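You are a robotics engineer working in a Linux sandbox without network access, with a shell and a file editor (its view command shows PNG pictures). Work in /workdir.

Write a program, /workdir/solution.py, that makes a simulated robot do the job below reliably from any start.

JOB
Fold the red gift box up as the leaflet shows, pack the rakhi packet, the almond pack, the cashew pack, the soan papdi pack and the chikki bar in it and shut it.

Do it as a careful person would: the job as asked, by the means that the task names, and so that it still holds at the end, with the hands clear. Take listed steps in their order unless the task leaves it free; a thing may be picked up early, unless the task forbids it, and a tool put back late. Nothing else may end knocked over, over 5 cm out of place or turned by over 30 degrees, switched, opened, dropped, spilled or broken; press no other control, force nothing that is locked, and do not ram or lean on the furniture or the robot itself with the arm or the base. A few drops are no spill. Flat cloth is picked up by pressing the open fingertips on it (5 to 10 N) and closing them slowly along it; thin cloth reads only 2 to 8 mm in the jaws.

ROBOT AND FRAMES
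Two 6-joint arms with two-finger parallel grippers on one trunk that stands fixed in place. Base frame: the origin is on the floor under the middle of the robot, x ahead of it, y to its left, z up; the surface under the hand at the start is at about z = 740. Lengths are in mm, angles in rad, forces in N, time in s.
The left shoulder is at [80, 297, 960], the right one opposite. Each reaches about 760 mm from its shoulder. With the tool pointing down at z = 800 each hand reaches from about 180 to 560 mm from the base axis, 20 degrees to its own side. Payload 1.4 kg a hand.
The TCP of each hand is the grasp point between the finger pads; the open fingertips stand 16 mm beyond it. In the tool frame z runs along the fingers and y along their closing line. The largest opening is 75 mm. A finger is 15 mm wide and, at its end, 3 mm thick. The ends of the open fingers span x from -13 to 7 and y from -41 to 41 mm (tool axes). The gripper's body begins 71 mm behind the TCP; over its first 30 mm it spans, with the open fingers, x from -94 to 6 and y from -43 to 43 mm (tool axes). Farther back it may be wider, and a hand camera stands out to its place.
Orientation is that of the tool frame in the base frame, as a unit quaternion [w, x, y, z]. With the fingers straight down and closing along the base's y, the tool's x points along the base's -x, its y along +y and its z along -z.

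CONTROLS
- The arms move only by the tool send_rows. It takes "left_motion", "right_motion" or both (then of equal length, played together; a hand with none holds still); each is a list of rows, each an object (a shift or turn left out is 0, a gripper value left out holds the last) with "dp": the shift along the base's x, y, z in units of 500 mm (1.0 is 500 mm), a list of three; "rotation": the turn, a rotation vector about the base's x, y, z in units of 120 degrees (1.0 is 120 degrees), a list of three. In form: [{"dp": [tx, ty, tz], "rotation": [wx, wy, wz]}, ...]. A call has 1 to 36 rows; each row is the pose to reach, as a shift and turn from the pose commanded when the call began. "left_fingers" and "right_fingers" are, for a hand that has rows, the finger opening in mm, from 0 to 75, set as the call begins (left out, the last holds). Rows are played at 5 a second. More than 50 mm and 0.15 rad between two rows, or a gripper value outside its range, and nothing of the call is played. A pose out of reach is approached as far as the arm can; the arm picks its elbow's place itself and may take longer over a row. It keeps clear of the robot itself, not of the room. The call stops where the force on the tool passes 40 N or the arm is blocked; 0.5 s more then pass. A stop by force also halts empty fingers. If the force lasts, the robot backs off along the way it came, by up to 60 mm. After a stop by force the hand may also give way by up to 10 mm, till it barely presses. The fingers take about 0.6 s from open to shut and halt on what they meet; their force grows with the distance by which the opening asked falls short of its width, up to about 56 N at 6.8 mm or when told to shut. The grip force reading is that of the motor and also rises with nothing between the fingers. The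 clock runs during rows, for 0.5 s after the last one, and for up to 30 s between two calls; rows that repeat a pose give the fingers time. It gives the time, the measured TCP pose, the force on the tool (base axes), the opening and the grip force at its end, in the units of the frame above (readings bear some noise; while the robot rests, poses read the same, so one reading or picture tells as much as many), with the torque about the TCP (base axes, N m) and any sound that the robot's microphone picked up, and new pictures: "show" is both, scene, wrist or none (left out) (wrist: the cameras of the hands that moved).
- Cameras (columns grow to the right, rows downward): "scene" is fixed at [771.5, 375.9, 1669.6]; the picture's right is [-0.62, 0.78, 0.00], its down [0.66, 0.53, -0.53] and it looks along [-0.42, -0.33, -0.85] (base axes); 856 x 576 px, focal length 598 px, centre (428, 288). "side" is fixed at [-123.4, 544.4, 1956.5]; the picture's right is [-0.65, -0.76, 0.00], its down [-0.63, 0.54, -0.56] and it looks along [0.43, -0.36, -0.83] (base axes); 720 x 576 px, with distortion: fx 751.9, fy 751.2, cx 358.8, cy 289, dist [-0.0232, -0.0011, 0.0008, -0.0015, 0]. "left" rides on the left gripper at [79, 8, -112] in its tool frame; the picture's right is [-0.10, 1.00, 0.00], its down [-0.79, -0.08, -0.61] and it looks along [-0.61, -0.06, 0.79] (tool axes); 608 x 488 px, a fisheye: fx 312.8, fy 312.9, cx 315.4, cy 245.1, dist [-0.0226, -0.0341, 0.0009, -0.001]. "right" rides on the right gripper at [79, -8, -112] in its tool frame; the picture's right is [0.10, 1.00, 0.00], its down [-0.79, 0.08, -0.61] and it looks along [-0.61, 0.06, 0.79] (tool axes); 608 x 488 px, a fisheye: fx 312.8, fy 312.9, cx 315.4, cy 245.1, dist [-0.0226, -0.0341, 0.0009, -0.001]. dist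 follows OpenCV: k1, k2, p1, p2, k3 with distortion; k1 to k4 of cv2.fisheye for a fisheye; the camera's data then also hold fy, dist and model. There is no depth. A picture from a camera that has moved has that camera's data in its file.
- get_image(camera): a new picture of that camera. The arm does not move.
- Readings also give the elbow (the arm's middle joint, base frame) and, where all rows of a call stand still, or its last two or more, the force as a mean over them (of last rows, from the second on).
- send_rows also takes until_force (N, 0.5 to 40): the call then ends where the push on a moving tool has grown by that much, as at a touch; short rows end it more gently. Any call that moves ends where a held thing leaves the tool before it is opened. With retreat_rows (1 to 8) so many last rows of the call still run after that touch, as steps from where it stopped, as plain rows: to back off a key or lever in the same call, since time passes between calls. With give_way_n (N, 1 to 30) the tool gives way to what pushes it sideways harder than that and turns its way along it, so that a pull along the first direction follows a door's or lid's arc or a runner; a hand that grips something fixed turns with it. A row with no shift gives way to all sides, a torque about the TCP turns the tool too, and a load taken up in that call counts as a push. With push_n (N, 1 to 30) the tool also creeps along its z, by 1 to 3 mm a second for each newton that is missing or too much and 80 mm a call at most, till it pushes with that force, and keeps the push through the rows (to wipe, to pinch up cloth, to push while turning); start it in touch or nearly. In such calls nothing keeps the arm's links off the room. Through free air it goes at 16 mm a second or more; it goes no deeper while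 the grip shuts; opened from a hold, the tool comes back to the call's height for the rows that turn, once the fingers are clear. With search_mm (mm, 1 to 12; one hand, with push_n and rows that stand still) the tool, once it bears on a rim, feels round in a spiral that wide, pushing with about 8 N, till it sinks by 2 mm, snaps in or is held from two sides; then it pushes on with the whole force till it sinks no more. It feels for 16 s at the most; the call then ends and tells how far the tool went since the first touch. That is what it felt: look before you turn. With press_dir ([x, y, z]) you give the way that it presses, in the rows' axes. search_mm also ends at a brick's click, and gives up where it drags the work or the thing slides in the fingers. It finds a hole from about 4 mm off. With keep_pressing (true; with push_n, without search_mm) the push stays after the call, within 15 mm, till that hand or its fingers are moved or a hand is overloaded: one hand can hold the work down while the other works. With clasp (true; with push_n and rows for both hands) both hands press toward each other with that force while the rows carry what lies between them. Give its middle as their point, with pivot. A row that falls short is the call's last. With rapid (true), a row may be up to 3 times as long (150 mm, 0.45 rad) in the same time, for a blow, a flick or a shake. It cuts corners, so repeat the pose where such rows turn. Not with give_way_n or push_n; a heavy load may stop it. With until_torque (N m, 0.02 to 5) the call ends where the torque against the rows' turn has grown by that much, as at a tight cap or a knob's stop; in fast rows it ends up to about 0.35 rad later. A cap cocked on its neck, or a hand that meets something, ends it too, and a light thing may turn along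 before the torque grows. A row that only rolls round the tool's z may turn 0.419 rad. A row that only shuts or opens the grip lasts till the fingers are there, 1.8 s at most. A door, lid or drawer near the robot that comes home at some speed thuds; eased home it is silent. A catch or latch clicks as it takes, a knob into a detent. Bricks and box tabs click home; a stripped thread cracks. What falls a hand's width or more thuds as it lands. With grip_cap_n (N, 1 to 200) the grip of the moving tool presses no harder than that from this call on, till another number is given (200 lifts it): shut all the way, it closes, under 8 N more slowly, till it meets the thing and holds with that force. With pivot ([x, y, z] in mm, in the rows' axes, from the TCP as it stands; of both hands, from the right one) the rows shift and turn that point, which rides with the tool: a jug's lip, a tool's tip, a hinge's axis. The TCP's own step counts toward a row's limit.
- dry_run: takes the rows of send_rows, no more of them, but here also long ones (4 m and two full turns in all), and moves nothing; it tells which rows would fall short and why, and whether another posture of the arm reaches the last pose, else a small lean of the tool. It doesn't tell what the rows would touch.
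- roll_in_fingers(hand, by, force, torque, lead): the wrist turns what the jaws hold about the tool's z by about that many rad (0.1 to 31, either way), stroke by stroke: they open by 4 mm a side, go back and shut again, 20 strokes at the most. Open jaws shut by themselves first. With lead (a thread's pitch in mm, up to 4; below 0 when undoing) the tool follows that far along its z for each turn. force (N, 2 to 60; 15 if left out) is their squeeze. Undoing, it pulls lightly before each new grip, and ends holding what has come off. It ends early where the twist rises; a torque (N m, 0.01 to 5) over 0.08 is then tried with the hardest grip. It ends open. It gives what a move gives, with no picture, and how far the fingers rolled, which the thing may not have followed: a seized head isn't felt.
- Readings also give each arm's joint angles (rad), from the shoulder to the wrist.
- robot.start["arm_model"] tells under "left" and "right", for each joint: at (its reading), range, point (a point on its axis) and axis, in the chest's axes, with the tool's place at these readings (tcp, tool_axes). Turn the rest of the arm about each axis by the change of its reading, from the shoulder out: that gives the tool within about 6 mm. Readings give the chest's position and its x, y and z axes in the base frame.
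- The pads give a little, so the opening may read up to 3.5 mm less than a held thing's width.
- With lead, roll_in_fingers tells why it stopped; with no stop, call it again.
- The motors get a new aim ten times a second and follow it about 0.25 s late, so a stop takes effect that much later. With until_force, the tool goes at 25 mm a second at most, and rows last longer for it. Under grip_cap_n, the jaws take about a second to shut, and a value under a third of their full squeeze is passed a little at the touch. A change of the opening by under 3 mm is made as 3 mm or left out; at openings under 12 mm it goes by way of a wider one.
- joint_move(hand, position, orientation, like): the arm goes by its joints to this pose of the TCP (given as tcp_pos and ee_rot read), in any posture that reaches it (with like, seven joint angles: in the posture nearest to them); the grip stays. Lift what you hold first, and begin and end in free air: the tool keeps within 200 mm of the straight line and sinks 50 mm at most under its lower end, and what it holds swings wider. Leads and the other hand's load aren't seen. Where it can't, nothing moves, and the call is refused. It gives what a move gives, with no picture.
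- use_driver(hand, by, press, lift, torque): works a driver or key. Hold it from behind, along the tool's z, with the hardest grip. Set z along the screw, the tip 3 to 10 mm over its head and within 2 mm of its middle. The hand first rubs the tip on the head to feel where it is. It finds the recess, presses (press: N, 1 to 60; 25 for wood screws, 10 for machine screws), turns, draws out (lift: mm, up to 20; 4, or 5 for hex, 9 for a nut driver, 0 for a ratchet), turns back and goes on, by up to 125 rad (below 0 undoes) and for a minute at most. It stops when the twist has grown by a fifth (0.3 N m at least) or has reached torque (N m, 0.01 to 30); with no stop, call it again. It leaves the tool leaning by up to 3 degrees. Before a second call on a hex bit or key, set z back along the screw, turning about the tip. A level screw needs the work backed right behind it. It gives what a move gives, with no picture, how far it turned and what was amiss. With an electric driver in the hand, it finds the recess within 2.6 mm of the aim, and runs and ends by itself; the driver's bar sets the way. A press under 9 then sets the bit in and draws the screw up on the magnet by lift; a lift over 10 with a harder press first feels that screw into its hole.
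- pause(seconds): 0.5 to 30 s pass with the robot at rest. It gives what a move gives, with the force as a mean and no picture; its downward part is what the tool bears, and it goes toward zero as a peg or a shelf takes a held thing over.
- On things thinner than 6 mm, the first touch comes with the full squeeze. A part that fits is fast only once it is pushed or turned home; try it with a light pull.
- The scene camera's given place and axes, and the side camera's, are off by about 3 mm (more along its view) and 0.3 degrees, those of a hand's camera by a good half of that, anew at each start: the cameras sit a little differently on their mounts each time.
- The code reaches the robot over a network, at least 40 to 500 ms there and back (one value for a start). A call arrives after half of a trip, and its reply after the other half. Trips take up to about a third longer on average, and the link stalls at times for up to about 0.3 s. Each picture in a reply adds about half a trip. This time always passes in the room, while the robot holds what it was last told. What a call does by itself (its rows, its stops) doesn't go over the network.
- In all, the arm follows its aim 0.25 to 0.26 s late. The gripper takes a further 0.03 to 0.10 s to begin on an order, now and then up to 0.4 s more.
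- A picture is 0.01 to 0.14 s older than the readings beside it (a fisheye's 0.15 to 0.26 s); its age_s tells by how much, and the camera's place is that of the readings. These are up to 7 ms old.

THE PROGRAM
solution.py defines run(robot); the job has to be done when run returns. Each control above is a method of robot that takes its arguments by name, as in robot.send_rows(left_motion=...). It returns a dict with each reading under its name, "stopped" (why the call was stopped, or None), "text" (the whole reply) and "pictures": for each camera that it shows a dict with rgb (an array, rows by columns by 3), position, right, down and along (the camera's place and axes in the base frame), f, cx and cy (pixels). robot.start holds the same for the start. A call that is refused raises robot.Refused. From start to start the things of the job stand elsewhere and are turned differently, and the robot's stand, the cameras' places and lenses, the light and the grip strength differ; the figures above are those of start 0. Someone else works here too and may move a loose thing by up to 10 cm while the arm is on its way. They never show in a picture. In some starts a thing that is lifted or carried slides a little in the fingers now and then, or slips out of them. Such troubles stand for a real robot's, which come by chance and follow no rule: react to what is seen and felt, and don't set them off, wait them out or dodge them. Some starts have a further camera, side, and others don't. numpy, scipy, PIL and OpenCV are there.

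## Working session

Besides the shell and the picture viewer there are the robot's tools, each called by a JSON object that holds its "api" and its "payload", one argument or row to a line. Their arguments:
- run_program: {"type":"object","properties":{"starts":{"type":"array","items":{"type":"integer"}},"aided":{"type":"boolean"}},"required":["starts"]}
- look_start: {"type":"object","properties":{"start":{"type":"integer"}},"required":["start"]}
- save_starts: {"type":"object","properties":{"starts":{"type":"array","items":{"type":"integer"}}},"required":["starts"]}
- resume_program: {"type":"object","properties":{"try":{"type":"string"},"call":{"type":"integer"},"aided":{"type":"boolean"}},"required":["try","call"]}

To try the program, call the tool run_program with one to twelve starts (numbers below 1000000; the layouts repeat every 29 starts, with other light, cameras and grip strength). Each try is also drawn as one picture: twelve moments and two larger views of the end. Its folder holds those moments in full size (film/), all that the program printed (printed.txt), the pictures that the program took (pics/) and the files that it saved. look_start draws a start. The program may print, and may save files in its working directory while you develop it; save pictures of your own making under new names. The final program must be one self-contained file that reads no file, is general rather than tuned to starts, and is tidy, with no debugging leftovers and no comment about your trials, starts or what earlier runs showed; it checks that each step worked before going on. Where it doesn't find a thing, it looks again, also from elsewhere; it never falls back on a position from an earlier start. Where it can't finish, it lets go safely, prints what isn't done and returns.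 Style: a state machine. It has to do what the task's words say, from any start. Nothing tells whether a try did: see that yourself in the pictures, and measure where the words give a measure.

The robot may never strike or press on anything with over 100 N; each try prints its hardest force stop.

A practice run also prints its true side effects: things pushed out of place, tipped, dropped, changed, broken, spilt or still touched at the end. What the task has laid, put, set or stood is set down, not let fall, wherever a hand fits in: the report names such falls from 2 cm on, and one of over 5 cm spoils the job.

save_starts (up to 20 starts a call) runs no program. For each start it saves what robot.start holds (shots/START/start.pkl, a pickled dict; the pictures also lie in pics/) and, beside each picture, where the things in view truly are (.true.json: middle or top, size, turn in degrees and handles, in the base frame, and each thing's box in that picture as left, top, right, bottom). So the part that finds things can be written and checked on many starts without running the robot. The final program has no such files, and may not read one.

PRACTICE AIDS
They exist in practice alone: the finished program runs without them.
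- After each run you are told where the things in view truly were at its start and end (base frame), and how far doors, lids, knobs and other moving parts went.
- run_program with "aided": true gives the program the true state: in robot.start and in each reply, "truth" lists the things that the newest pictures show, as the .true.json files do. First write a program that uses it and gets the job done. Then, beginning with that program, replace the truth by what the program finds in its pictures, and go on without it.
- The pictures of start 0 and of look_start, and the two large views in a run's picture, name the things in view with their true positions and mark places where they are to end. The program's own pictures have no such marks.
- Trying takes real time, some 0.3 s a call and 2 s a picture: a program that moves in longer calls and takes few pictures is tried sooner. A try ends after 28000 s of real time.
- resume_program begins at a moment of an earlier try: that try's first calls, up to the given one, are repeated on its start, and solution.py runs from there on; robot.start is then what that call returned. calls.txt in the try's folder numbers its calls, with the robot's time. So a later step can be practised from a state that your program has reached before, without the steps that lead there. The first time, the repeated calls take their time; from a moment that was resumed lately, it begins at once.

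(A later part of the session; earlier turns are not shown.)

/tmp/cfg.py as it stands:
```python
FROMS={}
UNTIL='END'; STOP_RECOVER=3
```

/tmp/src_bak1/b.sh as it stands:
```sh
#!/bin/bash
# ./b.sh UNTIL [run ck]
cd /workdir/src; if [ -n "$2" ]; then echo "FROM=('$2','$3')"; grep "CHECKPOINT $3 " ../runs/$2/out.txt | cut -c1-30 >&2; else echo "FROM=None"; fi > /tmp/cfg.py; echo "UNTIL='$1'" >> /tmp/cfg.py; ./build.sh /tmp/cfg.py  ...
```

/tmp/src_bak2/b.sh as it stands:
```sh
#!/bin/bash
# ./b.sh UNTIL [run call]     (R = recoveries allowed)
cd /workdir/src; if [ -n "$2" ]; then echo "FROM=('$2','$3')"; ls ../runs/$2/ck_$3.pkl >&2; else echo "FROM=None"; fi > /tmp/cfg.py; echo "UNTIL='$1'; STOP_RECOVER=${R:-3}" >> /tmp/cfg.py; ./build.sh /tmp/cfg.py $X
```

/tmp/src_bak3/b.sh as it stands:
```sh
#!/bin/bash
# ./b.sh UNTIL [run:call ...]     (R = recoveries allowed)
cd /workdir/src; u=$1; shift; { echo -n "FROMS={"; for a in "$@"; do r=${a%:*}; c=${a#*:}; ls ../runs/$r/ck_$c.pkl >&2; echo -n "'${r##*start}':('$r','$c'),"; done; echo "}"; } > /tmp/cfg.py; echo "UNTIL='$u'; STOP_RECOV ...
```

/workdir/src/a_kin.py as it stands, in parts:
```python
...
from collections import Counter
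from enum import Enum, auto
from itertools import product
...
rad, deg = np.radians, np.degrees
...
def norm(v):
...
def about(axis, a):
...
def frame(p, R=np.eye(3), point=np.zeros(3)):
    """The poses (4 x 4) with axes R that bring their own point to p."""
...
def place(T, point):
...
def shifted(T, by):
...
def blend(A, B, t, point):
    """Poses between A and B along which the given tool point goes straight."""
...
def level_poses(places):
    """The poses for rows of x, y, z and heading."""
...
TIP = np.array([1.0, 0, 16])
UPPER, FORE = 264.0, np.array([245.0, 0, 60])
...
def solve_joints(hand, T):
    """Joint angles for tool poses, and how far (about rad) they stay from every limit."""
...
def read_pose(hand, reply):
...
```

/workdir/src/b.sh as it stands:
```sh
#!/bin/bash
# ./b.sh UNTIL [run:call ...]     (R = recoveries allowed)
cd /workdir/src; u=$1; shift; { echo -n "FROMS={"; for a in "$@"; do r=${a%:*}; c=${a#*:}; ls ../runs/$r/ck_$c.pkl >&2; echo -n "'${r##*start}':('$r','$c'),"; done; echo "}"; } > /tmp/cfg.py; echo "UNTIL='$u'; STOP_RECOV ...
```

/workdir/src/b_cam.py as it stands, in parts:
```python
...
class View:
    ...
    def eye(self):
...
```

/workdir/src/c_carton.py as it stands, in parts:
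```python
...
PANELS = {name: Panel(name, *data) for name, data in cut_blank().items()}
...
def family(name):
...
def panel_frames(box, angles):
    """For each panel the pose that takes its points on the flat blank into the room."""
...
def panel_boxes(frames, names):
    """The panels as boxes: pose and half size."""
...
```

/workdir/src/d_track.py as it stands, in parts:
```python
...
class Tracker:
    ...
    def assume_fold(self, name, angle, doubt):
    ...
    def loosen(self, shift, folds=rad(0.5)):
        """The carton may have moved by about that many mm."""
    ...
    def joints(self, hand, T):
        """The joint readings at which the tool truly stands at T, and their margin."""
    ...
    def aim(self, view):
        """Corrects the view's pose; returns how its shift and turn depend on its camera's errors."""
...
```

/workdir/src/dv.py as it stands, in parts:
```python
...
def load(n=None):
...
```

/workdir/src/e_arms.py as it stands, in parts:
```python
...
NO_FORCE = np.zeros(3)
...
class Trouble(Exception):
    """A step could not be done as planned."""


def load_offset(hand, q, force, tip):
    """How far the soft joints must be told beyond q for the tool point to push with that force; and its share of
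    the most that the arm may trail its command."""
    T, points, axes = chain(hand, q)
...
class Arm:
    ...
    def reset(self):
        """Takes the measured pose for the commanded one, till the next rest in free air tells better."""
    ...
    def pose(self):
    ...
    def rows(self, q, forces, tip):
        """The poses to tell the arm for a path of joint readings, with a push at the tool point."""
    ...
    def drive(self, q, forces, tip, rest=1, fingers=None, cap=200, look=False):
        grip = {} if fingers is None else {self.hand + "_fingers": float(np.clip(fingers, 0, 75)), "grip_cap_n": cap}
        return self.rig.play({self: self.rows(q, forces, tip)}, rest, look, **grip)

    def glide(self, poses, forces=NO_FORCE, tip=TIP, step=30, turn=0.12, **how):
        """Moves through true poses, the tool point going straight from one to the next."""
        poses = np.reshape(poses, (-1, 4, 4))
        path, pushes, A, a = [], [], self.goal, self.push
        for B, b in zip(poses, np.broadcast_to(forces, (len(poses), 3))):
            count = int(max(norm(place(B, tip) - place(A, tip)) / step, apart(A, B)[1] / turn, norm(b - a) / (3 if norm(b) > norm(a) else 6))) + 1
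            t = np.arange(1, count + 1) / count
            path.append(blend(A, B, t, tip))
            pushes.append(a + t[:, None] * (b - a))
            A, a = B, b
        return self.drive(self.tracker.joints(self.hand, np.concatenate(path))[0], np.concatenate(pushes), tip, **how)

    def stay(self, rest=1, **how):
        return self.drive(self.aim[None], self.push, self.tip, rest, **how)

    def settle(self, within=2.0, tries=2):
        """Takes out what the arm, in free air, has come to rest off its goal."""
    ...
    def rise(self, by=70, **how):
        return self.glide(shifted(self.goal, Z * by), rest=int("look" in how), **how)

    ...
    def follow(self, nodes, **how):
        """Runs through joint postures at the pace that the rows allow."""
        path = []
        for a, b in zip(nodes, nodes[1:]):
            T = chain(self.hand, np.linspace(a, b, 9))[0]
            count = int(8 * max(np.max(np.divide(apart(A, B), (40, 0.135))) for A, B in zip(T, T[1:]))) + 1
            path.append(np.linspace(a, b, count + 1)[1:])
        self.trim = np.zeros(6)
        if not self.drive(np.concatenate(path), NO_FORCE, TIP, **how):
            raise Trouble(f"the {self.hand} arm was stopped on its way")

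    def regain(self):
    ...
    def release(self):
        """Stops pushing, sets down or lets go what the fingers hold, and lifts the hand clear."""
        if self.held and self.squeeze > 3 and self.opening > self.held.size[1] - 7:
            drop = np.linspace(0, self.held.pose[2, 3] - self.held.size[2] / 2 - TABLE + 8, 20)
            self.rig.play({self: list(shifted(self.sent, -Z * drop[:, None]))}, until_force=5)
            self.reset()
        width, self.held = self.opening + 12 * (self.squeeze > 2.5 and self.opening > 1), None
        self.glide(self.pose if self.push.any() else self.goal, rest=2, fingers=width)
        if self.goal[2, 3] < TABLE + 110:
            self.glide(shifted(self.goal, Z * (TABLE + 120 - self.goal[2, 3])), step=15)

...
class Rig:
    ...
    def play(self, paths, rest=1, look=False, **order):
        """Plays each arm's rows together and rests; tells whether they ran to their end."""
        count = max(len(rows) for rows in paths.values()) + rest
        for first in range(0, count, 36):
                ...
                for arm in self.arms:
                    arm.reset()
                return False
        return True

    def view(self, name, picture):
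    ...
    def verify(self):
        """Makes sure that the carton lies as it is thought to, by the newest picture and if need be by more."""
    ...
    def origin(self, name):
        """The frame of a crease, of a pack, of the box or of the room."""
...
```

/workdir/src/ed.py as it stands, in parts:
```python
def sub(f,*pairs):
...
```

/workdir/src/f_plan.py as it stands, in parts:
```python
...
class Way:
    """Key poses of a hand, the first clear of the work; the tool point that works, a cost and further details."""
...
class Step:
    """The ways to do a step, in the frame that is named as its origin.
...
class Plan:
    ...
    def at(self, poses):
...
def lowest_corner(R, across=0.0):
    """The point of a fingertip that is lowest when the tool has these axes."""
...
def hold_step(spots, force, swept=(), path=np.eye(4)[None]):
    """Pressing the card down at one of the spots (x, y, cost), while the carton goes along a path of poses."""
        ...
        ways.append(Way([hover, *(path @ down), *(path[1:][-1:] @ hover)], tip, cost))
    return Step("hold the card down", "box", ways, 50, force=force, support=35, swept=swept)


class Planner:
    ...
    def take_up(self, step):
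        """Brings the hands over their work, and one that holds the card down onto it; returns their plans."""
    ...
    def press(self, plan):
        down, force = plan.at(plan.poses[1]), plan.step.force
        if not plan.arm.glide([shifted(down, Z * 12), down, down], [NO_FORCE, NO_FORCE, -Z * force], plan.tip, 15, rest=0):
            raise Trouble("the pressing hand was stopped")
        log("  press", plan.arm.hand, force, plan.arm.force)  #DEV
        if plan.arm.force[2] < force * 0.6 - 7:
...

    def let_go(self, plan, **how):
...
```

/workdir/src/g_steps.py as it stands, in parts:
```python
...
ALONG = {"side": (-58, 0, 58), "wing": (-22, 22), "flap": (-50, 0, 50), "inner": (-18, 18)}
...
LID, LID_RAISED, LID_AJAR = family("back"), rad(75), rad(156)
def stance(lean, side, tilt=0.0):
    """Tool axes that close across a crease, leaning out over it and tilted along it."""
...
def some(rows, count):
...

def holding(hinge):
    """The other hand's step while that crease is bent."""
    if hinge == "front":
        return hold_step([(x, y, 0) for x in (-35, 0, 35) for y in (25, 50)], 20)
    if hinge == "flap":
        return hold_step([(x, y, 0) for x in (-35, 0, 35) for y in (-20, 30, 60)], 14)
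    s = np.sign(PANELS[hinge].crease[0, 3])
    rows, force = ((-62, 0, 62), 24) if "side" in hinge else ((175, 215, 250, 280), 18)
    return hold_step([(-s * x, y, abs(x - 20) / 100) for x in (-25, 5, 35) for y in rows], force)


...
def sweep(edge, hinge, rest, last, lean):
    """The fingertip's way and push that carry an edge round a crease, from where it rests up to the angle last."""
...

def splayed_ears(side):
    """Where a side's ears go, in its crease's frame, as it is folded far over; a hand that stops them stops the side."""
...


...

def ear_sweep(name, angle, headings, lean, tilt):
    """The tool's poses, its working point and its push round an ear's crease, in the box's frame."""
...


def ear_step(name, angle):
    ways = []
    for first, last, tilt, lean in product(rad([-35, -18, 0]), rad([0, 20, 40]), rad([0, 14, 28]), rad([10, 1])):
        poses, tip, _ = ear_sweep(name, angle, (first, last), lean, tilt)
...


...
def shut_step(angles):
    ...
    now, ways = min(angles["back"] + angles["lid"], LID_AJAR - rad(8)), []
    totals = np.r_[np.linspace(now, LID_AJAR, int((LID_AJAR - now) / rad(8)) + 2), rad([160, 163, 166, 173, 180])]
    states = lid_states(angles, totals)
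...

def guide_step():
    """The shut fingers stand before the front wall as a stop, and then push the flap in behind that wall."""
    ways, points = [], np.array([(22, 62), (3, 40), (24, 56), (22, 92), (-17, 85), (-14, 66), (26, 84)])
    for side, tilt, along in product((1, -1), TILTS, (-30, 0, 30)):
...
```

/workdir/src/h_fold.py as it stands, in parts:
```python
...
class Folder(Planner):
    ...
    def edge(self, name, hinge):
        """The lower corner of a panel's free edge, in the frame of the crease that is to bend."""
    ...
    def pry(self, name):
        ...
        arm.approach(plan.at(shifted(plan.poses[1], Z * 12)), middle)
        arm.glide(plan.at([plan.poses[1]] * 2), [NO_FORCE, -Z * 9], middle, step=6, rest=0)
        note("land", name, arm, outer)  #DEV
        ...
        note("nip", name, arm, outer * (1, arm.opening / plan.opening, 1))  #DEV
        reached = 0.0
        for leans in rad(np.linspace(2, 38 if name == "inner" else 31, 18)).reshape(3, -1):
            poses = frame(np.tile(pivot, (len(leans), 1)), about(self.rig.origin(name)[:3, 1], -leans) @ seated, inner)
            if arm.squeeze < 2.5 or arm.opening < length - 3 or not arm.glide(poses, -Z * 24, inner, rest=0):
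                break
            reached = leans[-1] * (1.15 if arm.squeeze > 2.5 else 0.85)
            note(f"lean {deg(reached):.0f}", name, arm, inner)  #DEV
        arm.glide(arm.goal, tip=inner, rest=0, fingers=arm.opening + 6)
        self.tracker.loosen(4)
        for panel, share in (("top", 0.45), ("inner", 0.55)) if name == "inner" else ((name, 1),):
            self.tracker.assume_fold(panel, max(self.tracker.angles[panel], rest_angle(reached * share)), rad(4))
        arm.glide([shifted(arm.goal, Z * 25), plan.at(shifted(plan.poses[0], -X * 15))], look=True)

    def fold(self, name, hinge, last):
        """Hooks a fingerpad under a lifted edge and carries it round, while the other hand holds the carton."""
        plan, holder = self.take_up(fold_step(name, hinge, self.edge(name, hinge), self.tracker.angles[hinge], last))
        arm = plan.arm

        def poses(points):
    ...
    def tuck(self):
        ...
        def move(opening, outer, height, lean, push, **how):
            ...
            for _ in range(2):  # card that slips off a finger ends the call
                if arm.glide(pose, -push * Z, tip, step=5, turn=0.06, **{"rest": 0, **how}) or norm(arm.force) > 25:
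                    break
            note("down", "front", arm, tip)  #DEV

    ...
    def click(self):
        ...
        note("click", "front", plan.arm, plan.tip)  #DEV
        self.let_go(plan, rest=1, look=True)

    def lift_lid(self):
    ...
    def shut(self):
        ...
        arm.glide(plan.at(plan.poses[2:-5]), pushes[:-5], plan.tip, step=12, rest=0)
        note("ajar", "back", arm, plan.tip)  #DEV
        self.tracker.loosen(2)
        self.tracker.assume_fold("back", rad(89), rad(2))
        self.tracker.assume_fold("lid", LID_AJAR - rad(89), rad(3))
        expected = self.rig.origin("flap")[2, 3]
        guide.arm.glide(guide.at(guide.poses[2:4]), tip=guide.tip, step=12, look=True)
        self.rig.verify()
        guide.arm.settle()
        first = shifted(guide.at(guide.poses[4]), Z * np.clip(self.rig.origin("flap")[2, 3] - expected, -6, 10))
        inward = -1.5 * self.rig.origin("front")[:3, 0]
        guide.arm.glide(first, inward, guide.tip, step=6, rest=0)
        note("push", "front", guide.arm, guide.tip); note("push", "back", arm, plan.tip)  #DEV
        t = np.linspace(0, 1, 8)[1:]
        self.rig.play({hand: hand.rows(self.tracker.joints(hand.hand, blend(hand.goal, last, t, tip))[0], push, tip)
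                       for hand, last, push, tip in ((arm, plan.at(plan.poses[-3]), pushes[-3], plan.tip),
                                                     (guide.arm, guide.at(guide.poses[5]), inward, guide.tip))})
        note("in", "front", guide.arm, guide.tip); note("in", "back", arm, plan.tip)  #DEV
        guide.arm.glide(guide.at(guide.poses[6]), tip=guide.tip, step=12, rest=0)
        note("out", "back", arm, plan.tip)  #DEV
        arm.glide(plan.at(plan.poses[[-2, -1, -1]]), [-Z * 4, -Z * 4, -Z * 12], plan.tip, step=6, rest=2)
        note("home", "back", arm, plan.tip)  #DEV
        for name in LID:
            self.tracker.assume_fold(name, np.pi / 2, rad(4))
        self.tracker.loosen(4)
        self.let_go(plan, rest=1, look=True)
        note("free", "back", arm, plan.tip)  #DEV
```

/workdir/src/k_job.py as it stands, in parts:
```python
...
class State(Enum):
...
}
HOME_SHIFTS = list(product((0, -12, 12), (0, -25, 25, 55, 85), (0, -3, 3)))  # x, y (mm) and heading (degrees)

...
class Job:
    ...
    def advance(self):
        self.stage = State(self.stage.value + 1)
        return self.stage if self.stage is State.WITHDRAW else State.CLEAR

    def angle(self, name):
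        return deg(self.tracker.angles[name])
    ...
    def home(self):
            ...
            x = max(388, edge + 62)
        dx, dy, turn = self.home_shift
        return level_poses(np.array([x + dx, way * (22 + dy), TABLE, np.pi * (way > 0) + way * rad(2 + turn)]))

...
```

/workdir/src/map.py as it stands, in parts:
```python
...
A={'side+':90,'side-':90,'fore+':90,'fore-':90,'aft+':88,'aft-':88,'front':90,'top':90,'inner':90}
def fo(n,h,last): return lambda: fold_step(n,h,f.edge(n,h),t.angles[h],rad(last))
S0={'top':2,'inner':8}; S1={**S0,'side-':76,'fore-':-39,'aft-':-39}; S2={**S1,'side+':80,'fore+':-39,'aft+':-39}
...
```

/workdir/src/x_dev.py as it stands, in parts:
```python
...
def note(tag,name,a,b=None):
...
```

```bash
cd /workdir/src; grep -nE "^(UPPER|FORE|WRIST)" a_kin.py; cat > /tmp/v.py <<'E'
from dv import *
from a_kin import *
for r,n,h in(('56_36',141,'right'),('56_40',147,'right'),('56_40',146,'right'),('56_30',124,'left'),('56_33',126,'left'),('56_38',141,'left')):
    for d in load(r):
        if d['n']==n:
            q,m=solve_joints(h,read_pose(h,d)); print(r,n,deg(q).round(),'bend',round(deg(q[2]+np.arctan2(FORE[0],FORE[2]))),'m',round(m,2),d[h+'_contact_force'],(d['text'].split('\n')[0][:200] if n==147 else ''))
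E
./pp /tmp/v.py; cd ../runs; sed -n '/^140 t=303/,/^147 STOP/p' 056_start40/out.txt | cut -c1-160;  grep -h -A14 "FOLD THE SIDE-" 056_start40/out.txt | grep -E "FOLD|hook" | cut -c1-170; grep -E "STOP|FOLD THE WING-|  (hook|more)" 056_start36/out.txt | tail -8 | cut -c1-260
```

```text
114:WRIST = np.array([44.0, 0, 166.3])
116:UPPER, FORE = 264.0, np.array([245.0, 0, 60])
56_36 141 [ 26.  64. -33.  50.  30. -59.] bend 43 m 0.28 [8.9, 1.5, 1.1] 
56_40 147 [ 26.  65. -36.  50.  28. -57.] bend 40 m 0.23 [1.5, 0.5, 2.1] time_s: 318.9
56_40 146 [ 26.  65. -40.  53.  28. -58.] bend 36 m 0.17 [6.3, 2.3, -1.3] 
56_30 124 [-19.  63. -31.  55. -32.  68.] bend 45 m 0.31 [8.8, 0.1, 3.1] 
56_33 126 [-20.  63. -31.  52. -28.  65.] bend 45 m 0.32 [8.9, -0.8, 1.8] 
56_38 141 [-19.  65. -34.  56. -31.  63.] bend 42 m 0.27 [7.0, -0.1, 1.8] 
140 t=303 FOLD THE SIDE-  right score 0.39 at [-130.   61.   21.] z [-0.11, 0.5, -0.86] x [-0.0, -0.9, -0.5] | left score 1.24 at [ 36. -61.  19.] z [-0.15, -0.
142 see right 155/183  [2.4 1.5] 0.3 
143   press left 24 [ 0.5  1.5 28.4]
144 see right 162/179  [6.4 0.5] -0.0 
144    settle right [ 2.8 -0.   0.1] [-0.1  0.2 -0.3 -0.3 -0.2 -0.1]
145    settle right [-4.6 -3.5 -4. ] [-0.1  0.   0.7  0.4 -0.   0. ]
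147 STOP stopped in row 5 (right hand): the force on the tool passed its limit at 40 N (the readings are from after the stop); the commanded pose is now the mea
140 t=303 FOLD THE SIDE-  right score 0.39 at [-130.   61.   21.] z [-0.11, 0.5, -0.86] x [-0.0, -0.9, -0.5] | left score 1.24 at [ 36. -61.  19.] z [-0.15, -0.14, -0.98]
147   hook [ 54.4 -57.5  -3.4] aim [ 54.4 -57.5  -3.4] w 74.7 g 0.1 F [2. 0. 2.] tr 0 0.00 side-=9 [386.0, 21.0, 741.0] -178.0 
179 t=395 FOLD THE SIDE-  right score 0.39 at [-129.   61.   21.] z [-0.11, 0.5, -0.86] x [-0.0, -0.9, -0.5] | left score 1.17 at [ 36. -61.  19.] z [-0.15, -0.14, -0.98]
186   hook [ 45.9 -58.9  -5.6] aim [ 51.5 -58.   -1.3] w 75.0 g 0.8 F [9. 1. 1.] tr 42 0.15 side-=12 [388.0, 19.0, 741.0] -178.0 
293   hook [41.1 25.8 -4.2] aim [43.  22.  -1.3] w 74.9 g 0.1 F [7. 1. 5.] tr 33 0.11 wing+=10 [396.0, -6.0, 742.0] -175.0 
296   more [-35.6  28.    0.1] aim [-32.   22.    3.1] w 74.9 g 0.1 F [ 1. -0. 14.] tr 28 0.08 wing+=172 [396.0, -6.0, 742.0] -175.0 
315 t=766 FOLD THE WING-  right score 1.31 at [-118.  258.   22.] z [-0.17, -0.02, -0.98] x [-0.1, 1.0, -0.0] | left score -0.24 at [ 35. 172.  20.] z [-0.04, -0.5, -0.87] x [0.1, 0.9, -0.5] gap 10
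320   hook [ 40.4 -24.3  -5.5] aim [ 43.2 -22.   -1.3] w 74.9 g 2.0 F [ 9. -0.  1.] tr 40 0.16 wing-=10 [397.0, -7.0, 742.0] -175.0 
322 STOP None ['right hand out of reach, approached as far as the arm can: row 9 (row 9: the arm would meet the other arm; short by 4.0 mm and 0.017 rad)']
323 STOP None ['right hand out of reach, approached as far as the arm can: row 1 (row 1: the arm would meet the other arm; short by 10.0 mm and 0.017 rad)']
323   more [-45.2 -23.5  10.4] aim [-31.9 -22.    3.1] w 74.9 g 1.5 F [ 4.  0. -0.] tr 56 0.10 wing-=162 [397.0, -7.0, 742.0] -175.0 
351   hook [36.7 -1.5 -4. ] aim [42.4  0.  -1.3] w 74.9 g 0.0 F [5. 2. 2.] tr 21 0.09 flap=13 [397.0, -8.0, 741.0] -175.0 
```

```bash
cd /workdir/runs; for f in 04[1-9]*/out.txt 05*/out.txt; do awk -v f=${f%/*} '/ t=[0-9]+ [A-Z]/{step=$3" "$4" "$5" "$6; last=""} /^[0-9]+   [a-z]+ /{ if(st){print f, step, "after:", last, "in:", $2, why; st=0}; last=$2} / STOP stopped/{st=1; why=$9" "$10" "$11" "$12}' $f; done | grep -v "TUCK" | awk '{$1=""; print}' | sed -E 's/ (left|right) / /' | sort | uniq -c | sort -rn | head -20
```

```text
     11  FOLD THE SIDE- after: sweep in: trail the arm was blocked
      4  PRY UP THE SIDE+ after: lean in: trail the arm was blocked
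      3  PRY UP THE SIDE- after: lean in: trail the arm was blocked
      2  PRY UP THE SIDE+ after: in: land the arm was blocked
      2  FOLD THE FRONT after: sweep in: trail the force on the
      1  PRY UP THE WING- after: lean in: trail the arm was blocked
      1  PRY UP THE SIDE- after: lean in: trail the arm was blocked;
      1  PRY UP THE SIDE+ after: lean in: trail the arm was blocked;
      1  FOLD THE WING- after: more in: trail the force on the
      1  FOLD THE WING- after: in: press the arm was blocked
      1  FOLD THE SIDE- after: sweep in: trail the force on the
      1  FOLD THE SIDE- after: press in: trail the force on the
      1  FOLD THE SIDE+ after: press in: trail the force on the
      1  FOLD THE SIDE+ after: in: press the force on the
      1  FOLD THE SIDE+ after: in: press the arm was blocked
```

```bash
cd /workdir/src; grep -n "^import\|^from" a_kin.py; cat > /tmp/e.py <<'E'
from ed import sub
sub('e_arms.py',
'''    """A step could not be done as planned."""
''','''    """A step could not be done as planned."""


class Stopped(Trouble):
    """The robot has cut a move short, and neither arm pushes any more."""
''',
'''        if not self.drive(np.concatenate(path), NO_FORCE, TIP, **how):
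            raise Trouble(f"the {self.hand} arm was stopped on its way")
''','''        self.drive(np.concatenate(path), NO_FORCE, TIP, **how)
''',
'''            self.rig.play({self: list(shifted(self.sent, -Z * drop[:, None]))}, until_force=5)
''','''            with suppress(Stopped):
                self.rig.play({self: list(shifted(self.sent, -Z * drop[:, None]))}, until_force=5)
''',
'''"""Plays each arm's rows together and rests; tells whether they ran to their end."""''','''"""Plays each arm's rows together, and rests."""''',
'''                    arm.reset()
                return False
        return True
''','''                    arm.reset()
                raise Stopped(reply["stopped"])
''','        return self.rig.play({self: self.rows','        self.rig.play({self: self.rows',
'        return self.drive(self.tracker.joints','        self.drive(self.tracker.joints',
'        return self.drive(self.aim[None]','        self.drive(self.aim[None]',
'        return self.glide(shifted(self.goal, Z * by)','        self.glide(shifted(self.goal, Z * by)')
sub('a_kin.py','from enum import','from contextlib import suppress\nfrom enum import')
sub('f_plan.py','''        if not plan.arm.glide([shifted(down, Z * 12), down, down], [NO_FORCE, NO_FORCE, -Z * force], plan.tip, 15, rest=0):
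            raise Trouble("the pressing hand was stopped")
''','''        plan.arm.glide([shifted(down, Z * 12), down, down], [NO_FORCE, NO_FORCE, -Z * force], plan.tip, 15, rest=0)
''','support=35','support=22')
sub('h_fold.py',
('        arm.glide(plan.at([plan.poses[1]] * 2), [NO_FORCE, -Z * 9]','        arm.glide(arm.goal, tip=inner, rest=0, fingers=arm.opening + 6)'),
'''        reached = 0.0
        with suppress(Stopped):
            arm.glide(plan.at([plan.poses[1]] * 2), [NO_FORCE, -Z * 9], middle, step=6, rest=0)
            note("land", name, arm, outer)  #DEV
            arm.stay(2, fingers=length + 7)
            arm.glide(arm.pose, -Z * 22, middle, rest=0)
            note("seat", name, arm, outer * (1, arm.opening / plan.opening, 1))  #DEV
            pivot, seated, axis = place(arm.pose, inner), arm.pose[:3, :3], self.rig.origin(name)[:3, 1]
            arm.glide(arm.pose, -Z * 24, inner * (1, 0.7, 1), rest=0)
            arm.stay(2, fingers=length - 4, cap=13)
            note("nip", name, arm, outer * (1, arm.opening / plan.opening, 1))  #DEV
            for leans in rad(np.linspace(2, 38 if name == "inner" else 31, 18)).reshape(3, -1):
                if arm.squeeze < 2.5 or arm.opening < length - 3:
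                    break
                arm.glide(frame(np.tile(pivot, (6, 1)), about(axis, -leans) @ seated, inner), -Z * 24, inner, rest=0)
                reached = leans[-1] * (1.15 if arm.squeeze > 2.5 else 0.85)
                note(f"lean {deg(reached):.0f}", name, arm, inner)  #DEV
''',
'''                if arm.glide(pose, -push * Z, tip, step=5, turn=0.06, **{"rest": 0, **how}) or norm(arm.force) > 25:
                    break
''','''                with suppress(Stopped):
                    arm.glide(pose, -push * Z, tip, step=5, turn=0.06, **{"rest": 0, **how})
                    break
                if norm(arm.force) > 25:
                    break
''',
'''        plan, holder = self.take_up(fold_step(name, hinge, self.edge(name, hinge), self.tracker.angles[hinge], last))
''','''        plan, holder = self.take_up(fold_step(name, hinge, self.edge(name, hinge), self.tracker.angles, last))
''',
('''        note("ajar", "back", arm, plan.tip)  #DEV''','''        self.let_go(plan, rest=1, look=True)
        note("free"'''),'''        note("ajar", "back", arm, plan.tip)  #DEV
        self.tracker.loosen(2)
        self.tracker.assume_fold("back", rad(89), rad(2))
        self.tracker.assume_fold("lid", LID_AJAR - rad(92), rad(3))
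        expected, ajar = self.rig.origin("flap")[2, 3], place(arm.pose, plan.tip)[2]
        guide.arm.glide(guide.at(guide.poses[2:4]), tip=guide.tip, step=12, look=True)
        self.rig.verify()
        guide.arm.settle()
        first = shifted(guide.at(guide.poses[4]), Z * np.clip(self.rig.origin("flap")[2, 3] - expected, -5, 6))
        inward = -2 * self.rig.origin("front")[:3, 0]
        guide.arm.glide(first, inward, guide.tip, step=6, rest=0)
        note("push", "front", guide.arm, guide.tip); note("push", "back", arm, plan.tip)  #DEV
        t = np.linspace(0, 1, 9)[1:]
        self.rig.play({hand: hand.rows(self.tracker.joints(hand.hand, blend(hand.goal, last, t, tip))[0], push, tip)
                       for hand, last, push, tip in ((arm, plan.at(plan.poses[-3]), pushes[-3], plan.tip),
                                                     (guide.arm, guide.at(guide.poses[5]), inward, guide.tip))})
        note("in", "front", guide.arm, guide.tip); note("in", "back", arm, plan.tip)  #DEV
        guide.arm.glide(guide.at(guide.poses[6]), tip=guide.tip, step=12, rest=0)
        note("out", "back", arm, plan.tip)  #DEV
        arm.glide(plan.at(plan.poses[-2:]), -Z * 3.5, plan.tip, step=6)
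        note(f"light {ajar - place(arm.pose, plan.tip)[2]:.0f}", "back", arm, plan.tip)  #DEV
        if ajar - place(arm.pose, plan.tip)[2] > 36:  # else the flap stands on the wall, and a press would bend it
            arm.glide(arm.goal, -Z * 12, plan.tip, rest=2)
            note("home", "back", arm, plan.tip)  #DEV
            angles = dict.fromkeys(LID, np.pi / 2)
        else:
            arm.glide(plan.at(plan.poses[-5:1:-1]), tip=plan.tip, step=15, rest=0)
            angles = {"back": rad(50), "lid": rad(48)}
        for name, angle in angles.items():
            self.tracker.assume_fold(name, angle, rad(4))
        self.tracker.loosen(4)
''')
sub('g_steps.py',
'''def holding(hinge):
    """The other hand's step while that crease is bent."""
    if hinge == "front":
        return hold_step([(x, y, 0) for x in (-35, 0, 35) for y in (25, 50)], 20)
    if hinge == "flap":
        return hold_step([(x, y, 0) for x in (-35, 0, 35) for y in (-20, 30, 60)], 14)
''','''def holding(hinge, swept):
    """The other hand's step while that crease is bent."""
    if hinge == "front":
        return hold_step([(x, y, 0) for x in (-35, 0, 35) for y in (25, 50)], 20, swept)
    if hinge == "flap":
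        return hold_step([(x, y, 0) for x in (-35, 0, 35) for y in (-20, 30, 60)], 14, swept)
''','for y in rows], force)','for y in rows], force, swept)',
('def splayed_ears(','def ear_sweep('),'''def fold_states(angles, hinge, last):
    """The carton's frames as a crease is bent up to that angle; a side that is folded far over splays its ears."""
    states = []
    for angle in np.r_[np.linspace(rad(40), min(last, rad(135)), 4), [147, 154, 158] if last > rad(150) else []]:
        splay = -rad(np.interp(deg(angle), [136, 147, 154, 158], [0, 28, 50, 66]))
        ears = dict.fromkeys(family(hinge)[1:], splay) if "side" in hinge else {}
        states.append(panel_frames(np.eye(4), {**angles, hinge: angle, **ears}))
    return states


def fold_step(name, hinge, edge, angles, last):
    ways, leans = [], rad([10, 6, 1])
    for lean in leans:
        points = sweep(edge, hinge, angles[hinge], last, lean)[0]
        points = np.vstack([points[0] + (8, 0, 50), points[0] + X * 12, some(points, 6)])
        for side, tilt, along in product((1, -1), rad([-30, -15, 0, 15, 30]), ALONG[name.rstrip("+-")]):
            R = stance(lean, side, tilt)
            tip = lowest_corner(R, -side * 37.5)
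            cost = abs(along) / 200 + abs(tilt) / 2 + 6 * (leans[0] - lean)
            ways.append(Way(frame(points + Y * along, R, tip), tip, cost, R=R, along=along, lean=lean))
    states = fold_states(angles, hinge, last)
    holder = holding(hinge, [box for frames in states for box in panel_boxes(frames, family(hinge))])
    into_crease = np.linalg.inv(states[0][PANELS[hinge].parent] @ PANELS[hinge].crease)
    ears = [(into_crease @ T, half) for frames in states[4:] for T, half in panel_boxes(frames, family(hinge)[1:])]
    return Step("fold the " + hinge, hinge, ways, 75, family(hinge), holder, swept=ears)


''','[147, 154, 158] if last > rad(150) else []]','rad([147, 154, 158] if last > rad(150) else [])]',
'rad([-35, -18, 0]), rad([0, 20, 40])','rad([-35, -18, 0, 8]), rad([-8, 0, 20, 40])',
'rad([160, 163, 166, 173, 180])','rad([160, 163, 167, 173, 180])',
'(22, 92), (-17, 85), (-14, 66), (26, 84)','(22, 104), (-21, 99), (-14, 69), (26, 86)')
sub('k_job.py',
'''        self.stage = State(self.stage.value + 1)
''','''        self.stage = State(self.stage.value + 1)
        if self.stage is State.FLAPS:
            self.home_shift = HOME_SHIFTS[0]
''',
'''        dx, dy, turn = self.home_shift
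        return level_poses(np.array([x + dx, way * (22 + dy),''','''        y, (dx, dy, turn) = 22 if self.stage.value < State.FLAPS.value else 50, self.home_shift
        return level_poses(np.array([x + dx, way * (y + dy),''','(0, -25, 25, 55, 85)','(0, -25, 25, 55)')
sub('map.py','t.angles[h],rad(last))','t.angles,rad(last))')
E
./pp /tmp/e.py; R=1 ./b.sh FRONT 056_start33:121 056_start38:135; python3 map.py fS-,fS+,fFr,fW-,fW+,fF,lift "[388,400]" "[22,50]" 182 | paste - - - | sed 's/  */ /g'
```

```text
2:import heapq
3:from collections import Counter
4:from enum import Enum, auto
5:from itertools import product
7:import cv2
8:import numpy as np
9:from scipy.spatial.distance import cdist
10:from scipy.spatial.transform import Rotation
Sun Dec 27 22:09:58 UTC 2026
fS- x= [388, 400]	 22 l0.8/1.0 l0.5/1.0	 50 l1.1/0.9 l0.6/0.9
fS+ x= [388, 400]	 22 r0.2/0.8 l1.2/0.8	 50 r0.2/0.8 r1.2/0.8
fFr x= [388, 400]	 22 l1.8/1.0 l1.8/1.0	 50 l1.8/0.9 l1.8/0.9
fW- x= [388, 400]	 22 r1.6/0.7 r1.2/0.7	 50 r1.6/0.1 r1.3/0.3
fW+ x= [388, 400]	 22 r1.6/0.4 r1.6/0.1	 50 r1.6/0.6 r1.6/0.6
fF x= [388, 400]	 22 r1.9/1.5 r1.9/1.5	 50 r1.9/1.6 r1.9/1.6
lift x= [388, 400]	 22 r1.5/0.6 r1.4/0.6	 50 r1.2/0.6 r1.2/0.6../runs/056_start33/ck_121.pkl
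../runs/056_start38/ck_135.pkl
```

```bash
cd /workdir/src; sed -i 's/\[2\] > 36:  # else/[2] > 32:  # else/' h_fold.py; R=1 ./b.sh FRONT 056_start33:121 056_start38:135 056_start36:449 056_start40:493
```

```text
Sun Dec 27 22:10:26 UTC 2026../runs/056_start33/ck_121.pkl
../runs/056_start38/ck_135.pkl
../runs/056_start36/ck_449.pkl
../runs/056_start40/ck_493.pkl
```

{"api": "resume_program", "payload": {
  "try": "056_start33",
  "call": 121,
  "aided": true
}}

```text
start 33: the program ran to its end; ended at 423 s after 78 calls; force stops 0; side effects: none; picture: runs/057_start33/film.png
truly, at the start (base frame, mm): red gift box middle [511.0, 121.0, 741.0], turned -166.0 degrees; rakhi packet middle [768.0, 241.0, 748.0], turned -104.0 degrees; red gift box inside top [512.0, 120.0, 743.0], turned -166.0 degrees; almond pack middle [418.0, 408.0, 750.0], turned -21.0 degrees; cashew pack middle [494.0, 289.0, 753.0], turned -11.0 degrees; soan papdi pack middle [623.0, 465.0, 750.0], turned -134.0 degrees; chikki bar middle [558.0, -393.0, 748.0], turned -139.0 degrees; red gift box right back ear middle [414.0, -18.0, 741.0], turned to 0.0 degrees (shut 90.0, open 0.0); red gift box right side middle [387.0, 91.0, 741.0], turned to -0.0 degrees (shut 90.0, open 0.0); red gift box right lid wing middle [451.0, -125.0, 741.0], turned to 0.0 degrees (shut 90.0, open 0.0); red gift box right front ear middle [360.0, 200.0, 742.0], turned to -0.0 degrees (shut 90.0, open 0.0); red gift box back wall middle [538.0, 12.0, 741.0], turned to 0.0 degrees (shut 90.0, open 0.0); red gift box lid middle [564.0, -93.0, 741.0], turned to 0.0 degrees (shut 90.0, open 0.0); red gift box front wall middle [484.0, 231.0, 741.0], turned to -0.0 degrees (shut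 90.0, open 0.0); red gift box lid flap middle [589.0, -194.0, 741.0], turned to 0.0 degrees (shut 90.0, open 0.0); red gift box wall top middle [477.0, 260.0, 741.0], turned to 0.0 degrees (shut 90.0, open 0.0)
truly, at the end (base frame, mm): red gift box middle [392.0, 23.0, 742.0], turned -175.0 degrees; rakhi packet middle [768.0, 241.0, 748.0], turned -104.0 degrees; red gift box inside top [392.0, 21.0, 743.0], turned -175.0 degrees; almond pack middle [418.0, 408.0, 750.0], turned -21.0 degrees; cashew pack middle [474.0, 489.0, 750.0], turned 1.0 degrees; soan papdi pack middle [623.0, 465.0, 750.0], turned -134.0 degrees; chikki bar middle [558.0, -393.0, 748.0], turned -139.0 degrees; red gift box right lid wing middle [295.0, -211.0, 746.0], turned to 13.1 degrees (shut 90.0, open 0.0); red gift box lid flap middle [421.0, -300.0, 742.0], turned to 0.3 degrees (shut 90.0, open 0.0); red gift box inner wall middle [377.0, 195.0, 746.0], turned to 7.9 degrees (shut 90.0, open 0.0); red gift box lid middle [412.0, -197.0, 741.0], turned to -0.0 degrees (shut 90.0, open 0.0); red gift box wall top middle [379.0, 166.0, 742.0], turned to 1.7 degrees (shut 90.0, open 0.0); red gift box right front ear middle [312.0, 100.0, 769.0], turned to 89.0 degrees (shut 90.0, open 0.0); red gift box front wall middle [382.0, 136.0, 742.0], turned to -0.0 degrees (shut 90.0, open 0.0); red gift box right back ear middle [327.0, -67.0, 769.0], turned to 87.9 degrees (shut 90.0, open 0.0); red gift box left front ear middle [458.0, 114.0, 769.0], turned to 86.6 degrees (shut 90.0, open 0.0)
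truly, parts that move: red gift box right back ear turns from 90 (shut) to 0 (open) degrees: 0 at the start, -78.8 to 171 on the way, 87.9 at the end; red gift box right side turns from 90 (shut) to 0 (open) degrees: -0 at the start, -0 to 161.8 on the way, 88.5 at the end; red gift box right lid wing turns from 90 (shut) to 0 (open) degrees: 0 at the start, 0 to 36.1 on the way, 13.1 at the end; red gift box right front ear turns from 90 (shut) to 0 (open) degrees: -0 at the start, -78.8 to 172 on the way, 89 at the end; red gift box back wall turns from 90 (shut) to 0 (open) degrees: 0 at the start, -2.2 to 0.3 on the way, 0 at the end; red gift box lid turns from 90 (shut) to 0 (open) degrees: 0 at the start, -0.3 to 1.7 on the way, -0 at the end; red gift box front wall turns from 90 (shut) to 0 (open) degrees: -0 at the start, -0.3 to 0.5 on the way, -0 at the end; red gift box lid flap turns from 90 (shut) to 0 (open) degrees: 0 at the start, 0 to 0.4 on the way, 0.3 at the end
Not done: folding the front wall, locking the front wall, folding the wings and the flap, folding the back wall, shutting the lid, packing the rakhi packet, packing the almond pack, packing the cashew pack, packing the soan papdi pack, packing the chikki bar
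```

{"api": "resume_program", "payload": {
  "try": "056_start36",
  "call": 449,
  "aided": true
}}

```text
start 36: the program ran to its end; ended at 1118 s after 37 calls; force stops 0; side effects: none; picture: runs/058_start36/film.png
truly, at the start (base frame, mm): red gift box middle [449.0, 114.0, 741.0], turned -164.0 degrees; rakhi packet middle [364.0, 400.0, 748.0], turned -158.0 degrees; red gift box inside top [449.0, 112.0, 743.0], turned -164.0 degrees; almond pack middle [496.0, 412.0, 750.0], turned 179.0 degrees; cashew pack middle [372.0, 296.0, 753.0], turned -99.0 degrees; soan papdi pack middle [513.0, 321.0, 752.0], turned 172.0 degrees; chikki bar middle [339.0, -257.0, 748.0], turned 132.0 degrees; red gift box inner wall middle [403.0, 280.0, 741.0], turned to 0.0 degrees (shut 90.0, open 0.0); red gift box wall top middle [411.0, 252.0, 741.0], turned to -0.0 degrees (shut 90.0, open 0.0); red gift box front wall middle [419.0, 223.0, 741.0], turned to -0.0 degrees (shut 90.0, open 0.0); red gift box right front ear middle [295.0, 188.0, 742.0], turned to -0.0 degrees (shut 90.0, open 0.0); red gift box right lid wing middle [396.0, -134.0, 741.0], turned to 0.0 degrees (shut 90.0, open 0.0); red gift box left front ear middle [542.0, 256.0, 742.0], turned to -0.0 degrees (shut 90.0, open 0.0); red gift box right side middle [325.0, 79.0, 741.0], turned to -0.0 degrees (shut 90.0, open 0.0); red gift box lid flap middle [536.0, -199.0, 741.0], turned to 0.0 degrees (shut 90.0, open 0.0); red gift box left side middle [572.0, 148.0, 741.0], turned to 0.0 degrees (shut 90.0, open 0.0)
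truly, at the end (base frame, mm): red gift box middle [396.0, 25.0, 741.0], turned -176.0 degrees; red gift box wall top middle [390.0, 109.0, 795.0], turned to 81.9 degrees (shut 90.0, open 0.0); red gift box front wall middle [390.0, 112.0, 768.0], turned to 89.5 degrees (shut 90.0, open 0.0); red gift box inner wall middle [390.0, 105.0, 769.0], turned to 97.2 degrees (shut 90.0, open 0.0); red gift box lid flap middle [391.0, 100.0, 774.0], turned to 87.7 degrees (shut 90.0, open 0.0); red gift box right back ear middle [330.0, -63.0, 768.0], turned to 89.5 degrees (shut 90.0, open 0.0); red gift box back wall middle [402.0, -62.0, 768.0], turned to 87.6 degrees (shut 90.0, open 0.0); red gift box right lid wing middle [301.0, 15.0, 775.0], turned to 94.4 degrees (shut 90.0, open 0.0); red gift box lid middle [397.0, 18.0, 795.0], turned to 91.9 degrees (shut 90.0, open 0.0); red gift box right side middle [295.0, 18.0, 768.0], turned to 89.6 degrees (shut 90.0, open 0.0); red gift box left lid wing middle [494.0, 29.0, 775.0], turned to 88.0 degrees (shut 90.0, open 0.0); red gift box left side middle [498.0, 33.0, 768.0], turned to 89.6 degrees (shut 90.0, open 0.0)
truly, parts that move: red gift box inner wall turns from 90 (shut) to 0 (open) degrees: 0 at the start, -0.2 to 107.1 on the way, 97.2 at the end; red gift box wall top turns from 90 (shut) to 0 (open) degrees: -0 at the start, -0 to 97.3 on the way, 81.9 at the end; red gift box front wall turns from 90 (shut) to 0 (open) degrees: -0 at the start, -0.3 to 90.5 on the way, 89.5 at the end; red gift box right front ear turns from 90 (shut) to 0 (open) degrees: -0 at the start, -78.9 to 172 on the way, 89.6 at the end; red gift box right lid wing turns from 90 (shut) to 0 (open) degrees: 0 at the start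, 0 to 172 on the way, 94.4 at the end; red gift box left front ear turns from 90 (shut) to 0 (open) degrees: -0 at the start, -63 to 172 on the way, 89.6 at the end; red gift box right side turns from 90 (shut) to 0 (open) degrees: -0 at the start, -0 to 161.4 on the way, 89.6 at the end; red gift box lid flap turns from 90 (shut) to 0 (open) degrees: 0 at the start, 0 to 151.4 on the way, 87.7 at the end
The box is folded, packed and shut.
```

```bash
cd /workdir/runs; ls -d 05[7-9]*; grep -vE "settle|see |scan" 057*/out.txt | sed -E 's/ +/ /g' | cut -c1-200 | head -22; grep -vE "settle|see |scan" 058*/out.txt | sed -E 's/ +/ /g; s/(side|fore|aft|top|inner|front)[+-]?=[-0-9]+ //g' | cut -c1-180 | head -24
```

```text
057_start33
058_start36
121 CK SIDES [401. 18.] -178 top=2 inner=7 side+=86 fore+=-40 aft+=-39 wing+=13 side-=8
121 t=256 FOLD THE SIDE- left score 0.25 at [-130. -61. 21.] z [-0.07, -0.5, -0.86] x [-0.1, 0.9, -0.5] | right score 0.99 at [36. 61. 19.] z [-0.11, 0.18, -0.98] x [-0.5, 0.8, 0.2] gap 39
124 press right 24 [-0.7 -1.8 27. ]
126 hook [48.8 56.6 -3.8] aim [52.2 58. -1.4] w 75.0 g 0.2 F [ 9. -1. 2.] tr 45 0.17 side-=8 [402.0, 20.0, 741.0] -178.0 
127 sweep [13. 64.9 39. ] aim [ 6.9 58. 40.1] w 75.0 g 0.4 F [5. 2. 0.] tr 35 0.12 side-=66 [397.0, 23.0, 741.0] -175.0 
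128 sweep [-48.2 63.1 13.8] aim [-38.6 58. 12.9] w 75.0 g 0.1 F [ 3. 1. 20.] tr 107 0.36 side-=150 fore-=-38 aft-=-38 [397.0, 23.0, 741.0] -175.0 
129 more [-51.4 63.2 7. ] aim [-38.6 58. 9.9] w 75.0 g 0.1 F [ 5. 0. 20.] tr 103 0.35 side-=161 fore-=-76 aft-=-76 [397.0, 23.0, 741.0] -175.0 
134 CK SIDES [397. 20.] -175 top=2 inner=7 side+=86 fore+=-40 aft+=-40 wing+=13 side-=87 fore-=-36 aft-=-37
134 t=287 FOLD THE EAR FORE- left score 0.53 at [-114. -139. 26.] z [-0.14, -0.2, -0.97] x [-0.5, -0.8, 0.2] | right score 1.64 at [ 40. 172. 20.] z [0.07, -0.25, -0.97] x [-0.2, 0.9, -0.3] gap 96
137 press right 16 [-1.8 -0.7 16.2]
139 down [-110.7 -133.4 12.9] aim [-111. -134.5 10.4] w 75.0 g 0.0 F [-0. 0. 0.] tr 9 0.02 side-=86 fore-=-37 [397.0, 23.0, 742.0] -175.0 
140 sweep [ -33.9 -126.8 10.1] aim [ -34.6 -127.9 10.4] w 75.0 g 0.1 F [-3. -0. -1.] tr 7 0.02 side-=86 fore-=56 [397.0, 23.0, 742.0] -175.0 
141 sweep [-53.7 -52.8 12.1] aim [-51.5 -52. 10.4] w 75.0 g 0.2 F [ 1. -2. 1.] tr 10 0.03 side-=79 fore-=168 [397.0, 23.0, 742.0] -175.0 
146 CK EARS [397. 21.] -175 top=2 inner=7 side+=86 fore+=-40 aft+=-39 wing+=13 side-=78 fore-=86 aft-=-38
146 t=314 FOLD THE EAR AFT- right score 0.26 at [-119. 119. 29.] z [-0.13, 0.48, -0.87] x [0.1, 0.9, 0.5] | left score 1.59 at [ -1. -111. 20.] z [0.11, 0.23, -0.97] x [-0.4, -0.9, -0.3] gap 70
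149 press left 16 [-0.2 1. 17.3]
151 down [-116.8 110.8 15.7] aim [-117.5 110.6 15.2] w 75.0 g 0.1 F [1. 0. 1.] tr 6 0.02 side-=80 aft-=-37 [397.0, 23.0, 742.0] -175.0 
152 sweep [-29.2 112. 14.3] aim [-30.3 111.6 15.2] w 75.0 g 0.0 F [-3. 1. -1.] tr 8 0.02 aft-=51 [397.0, 23.0, 742.0] -175.0 
153 sweep [-53.6 46.8 15.9] aim [-50.6 46.4 15.2] w 75.0 g 0.1 F [6. 2. 1.] tr 5 0.02 side-=72 aft-=166 [397.0, 23.0, 742.0] -175.0 
158 CK EARS [397. 20.] -175 top=2 inner=7 side+=86 fore+=-40 aft+=-39 wing+=12 side-=71 fore-=87 aft-=87
158 t=338 FOLD THE EAR FORE+ left score 0.30 at [ 121. -118. 29.] z [0.13, -0.48, -0.87] x [-0.1, -0.9, 0.5] | right score 1.61 at [ 40. 172. 20.] z [0.07, -0.25, -0.97] x [-0.3, 0.9, -0.3] gap 62
161 press right 16 [-1.7 -0.6 17.6]
449 CK PACK [399. -4.] -175 back=18 flap=78 wing+=95 wing-=87
449 t=1041 SLIDE THE CARTON left score 1.62 at [102. 3. 30.] z [0.04, -0.21, -0.98] x [-0.1, 1.0, -0.2] 
455 pinch [ 1.8 2.7 12.8] aim [ 0.3 0. 12. ] w 2.3 g 23.8 F [ 1. -0. 1.] tr 6 0.01 [396.0, -6.0, 741.0] -175.0 
458 dragged [ 98.2 -23.1 15.5] aim [ 97.9 -24.4 14.4] w 2.3 g 24.7 F [-2. 3. -0.] tr 9 0.03 back=19 flap=78 wing+=95 [397.0, 21.0, 741.0] -176.0 
459 predicted [399.7 35.2] -173.90535813803118
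462 CK PACK [398. 25.] -176 back=18 flap=78 wing+=95 wing-=87
462 t=1064 SHUT THE LID right score 1.35 at [ -0. 318. 58.] z [-0.05, 0.64, -0.77] x [-1.0, -0.1, 0.0] | left score 1.90 at [ -0. -101. 53.] z [0.04, -0.59, -0.81] x [-1.0, -0.1, 0
466 stop [ 3.1 1.7 39. ] aim [ 3. 0. 40.] w 0.0 g 39.5 F [2. 3. 1.] tr 4 0.01 [397.0, 21.0, 741.0] -176.0 
469 ajar [-99.2 -5.1 98.6] aim [-97.2 0. 98.2] w 0.0 g 44.5 F [1. 0. 3.] tr 16 0.03 back=90 lid=62 flap=78 wing+=95 wing-=88 [396.0, 27.0, 741.0] -176.0 
472 push [-23.8 1.1 101. ] aim [-21. 0. 96.8] w 0.0 g 39.6 F [3. 1. 1.] tr 8 0.02 [396.0, 27.0, 741.0] -176.0 
472 push [-96.4 -5.4 97.3] aim [-95.3 -0.3 98.2] w 0.0 g 44.4 F [1. 0. 3.] tr 14 0.03 back=89 lid=65 flap=105 wing+=95 wing-=88 [396.0, 27.0, 741.0] -176.0 
473 in [-17.6 -0.4 73.3] aim [-14. 0. 69.] w 0.0 g 40.1 F [ 1. 0. -0.] tr 4 0.02 [396.0, 25.0, 741.0] -176.0 
473 in [-101.2 -5.7 76.2] aim [-104. 0. 78.6] w 0.0 g 44.7 F [ 2. -1. 3.] tr 12 0.01 back=86 lid=80 flap=99 wing+=94 wing-=88 [396.0, 25.0, 741.0] -176.0 
474 out [-101.3 -5.7 76.1] aim [-104. 0. 78.6] w 0.0 g 44.7 F [ 2. -2. 2.] tr 12 0.01 back=86 lid=80 flap=93 wing+=94 wing-=88 [396.0, 25.0, 741.0] -176.0 
475 light 49 [-103.6 -6.8 49.2] aim [-107.1 0. 54.4] w 0.0 g 44.6 F [-0. 1. 4.] tr 21 0.03 back=89 lid=93 flap=87 wing+=94 wing-=88 [396.0, 25.0, 741.0] -176.0 
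476 home [-102.5 -7.4 45.8] aim [-107.1 0. 54.4] w 0.0 g 44.6 F [ 1. 2. 15.] tr 69 0.19 back=90 lid=93 flap=87 wing+=94 wing-=88 [396.0, 25.0, 741.0] -176.0 
477 free [-111.5 -5.3 116.1] aim [-111.4 -1.2 116.3] w 0.0 g 44.0 F [-1. 1. -2.] tr 8 0.03 back=88 lid=92 flap=88 wing+=94 wing-=88 [396.0, 25.0, 741.0] -176.0 
484 CK SHUT [397. 29.] -176 back=91 lid=88 flap=90 wing+=90 wing-=90
486 END WITHDRAW t 1118.2 {'find the box': 1, 'look': 1, 'move the soan papdi pack aside': 1, 'move the cashew pack aside': 1, 'move the chikki bar aside': 2, 'slide the carton wit
```

```bash
cd /workdir/src; rm -rf /tmp/src_bak4; cp -r /workdir/src /tmp/src_bak4; R=6 ./b.sh END; tail -3 ../solution.py | cut -c1-150; df -h /workdir | tail -1
```

```text
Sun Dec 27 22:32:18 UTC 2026
    log('END',job.stage.name,'t',RIG.reply['time_s'],dict(job.tries))
FROMS={}
UNTIL='END'; STOP_RECOVER=6
/dev/vda        252G  5.1G   77G   7% /
```

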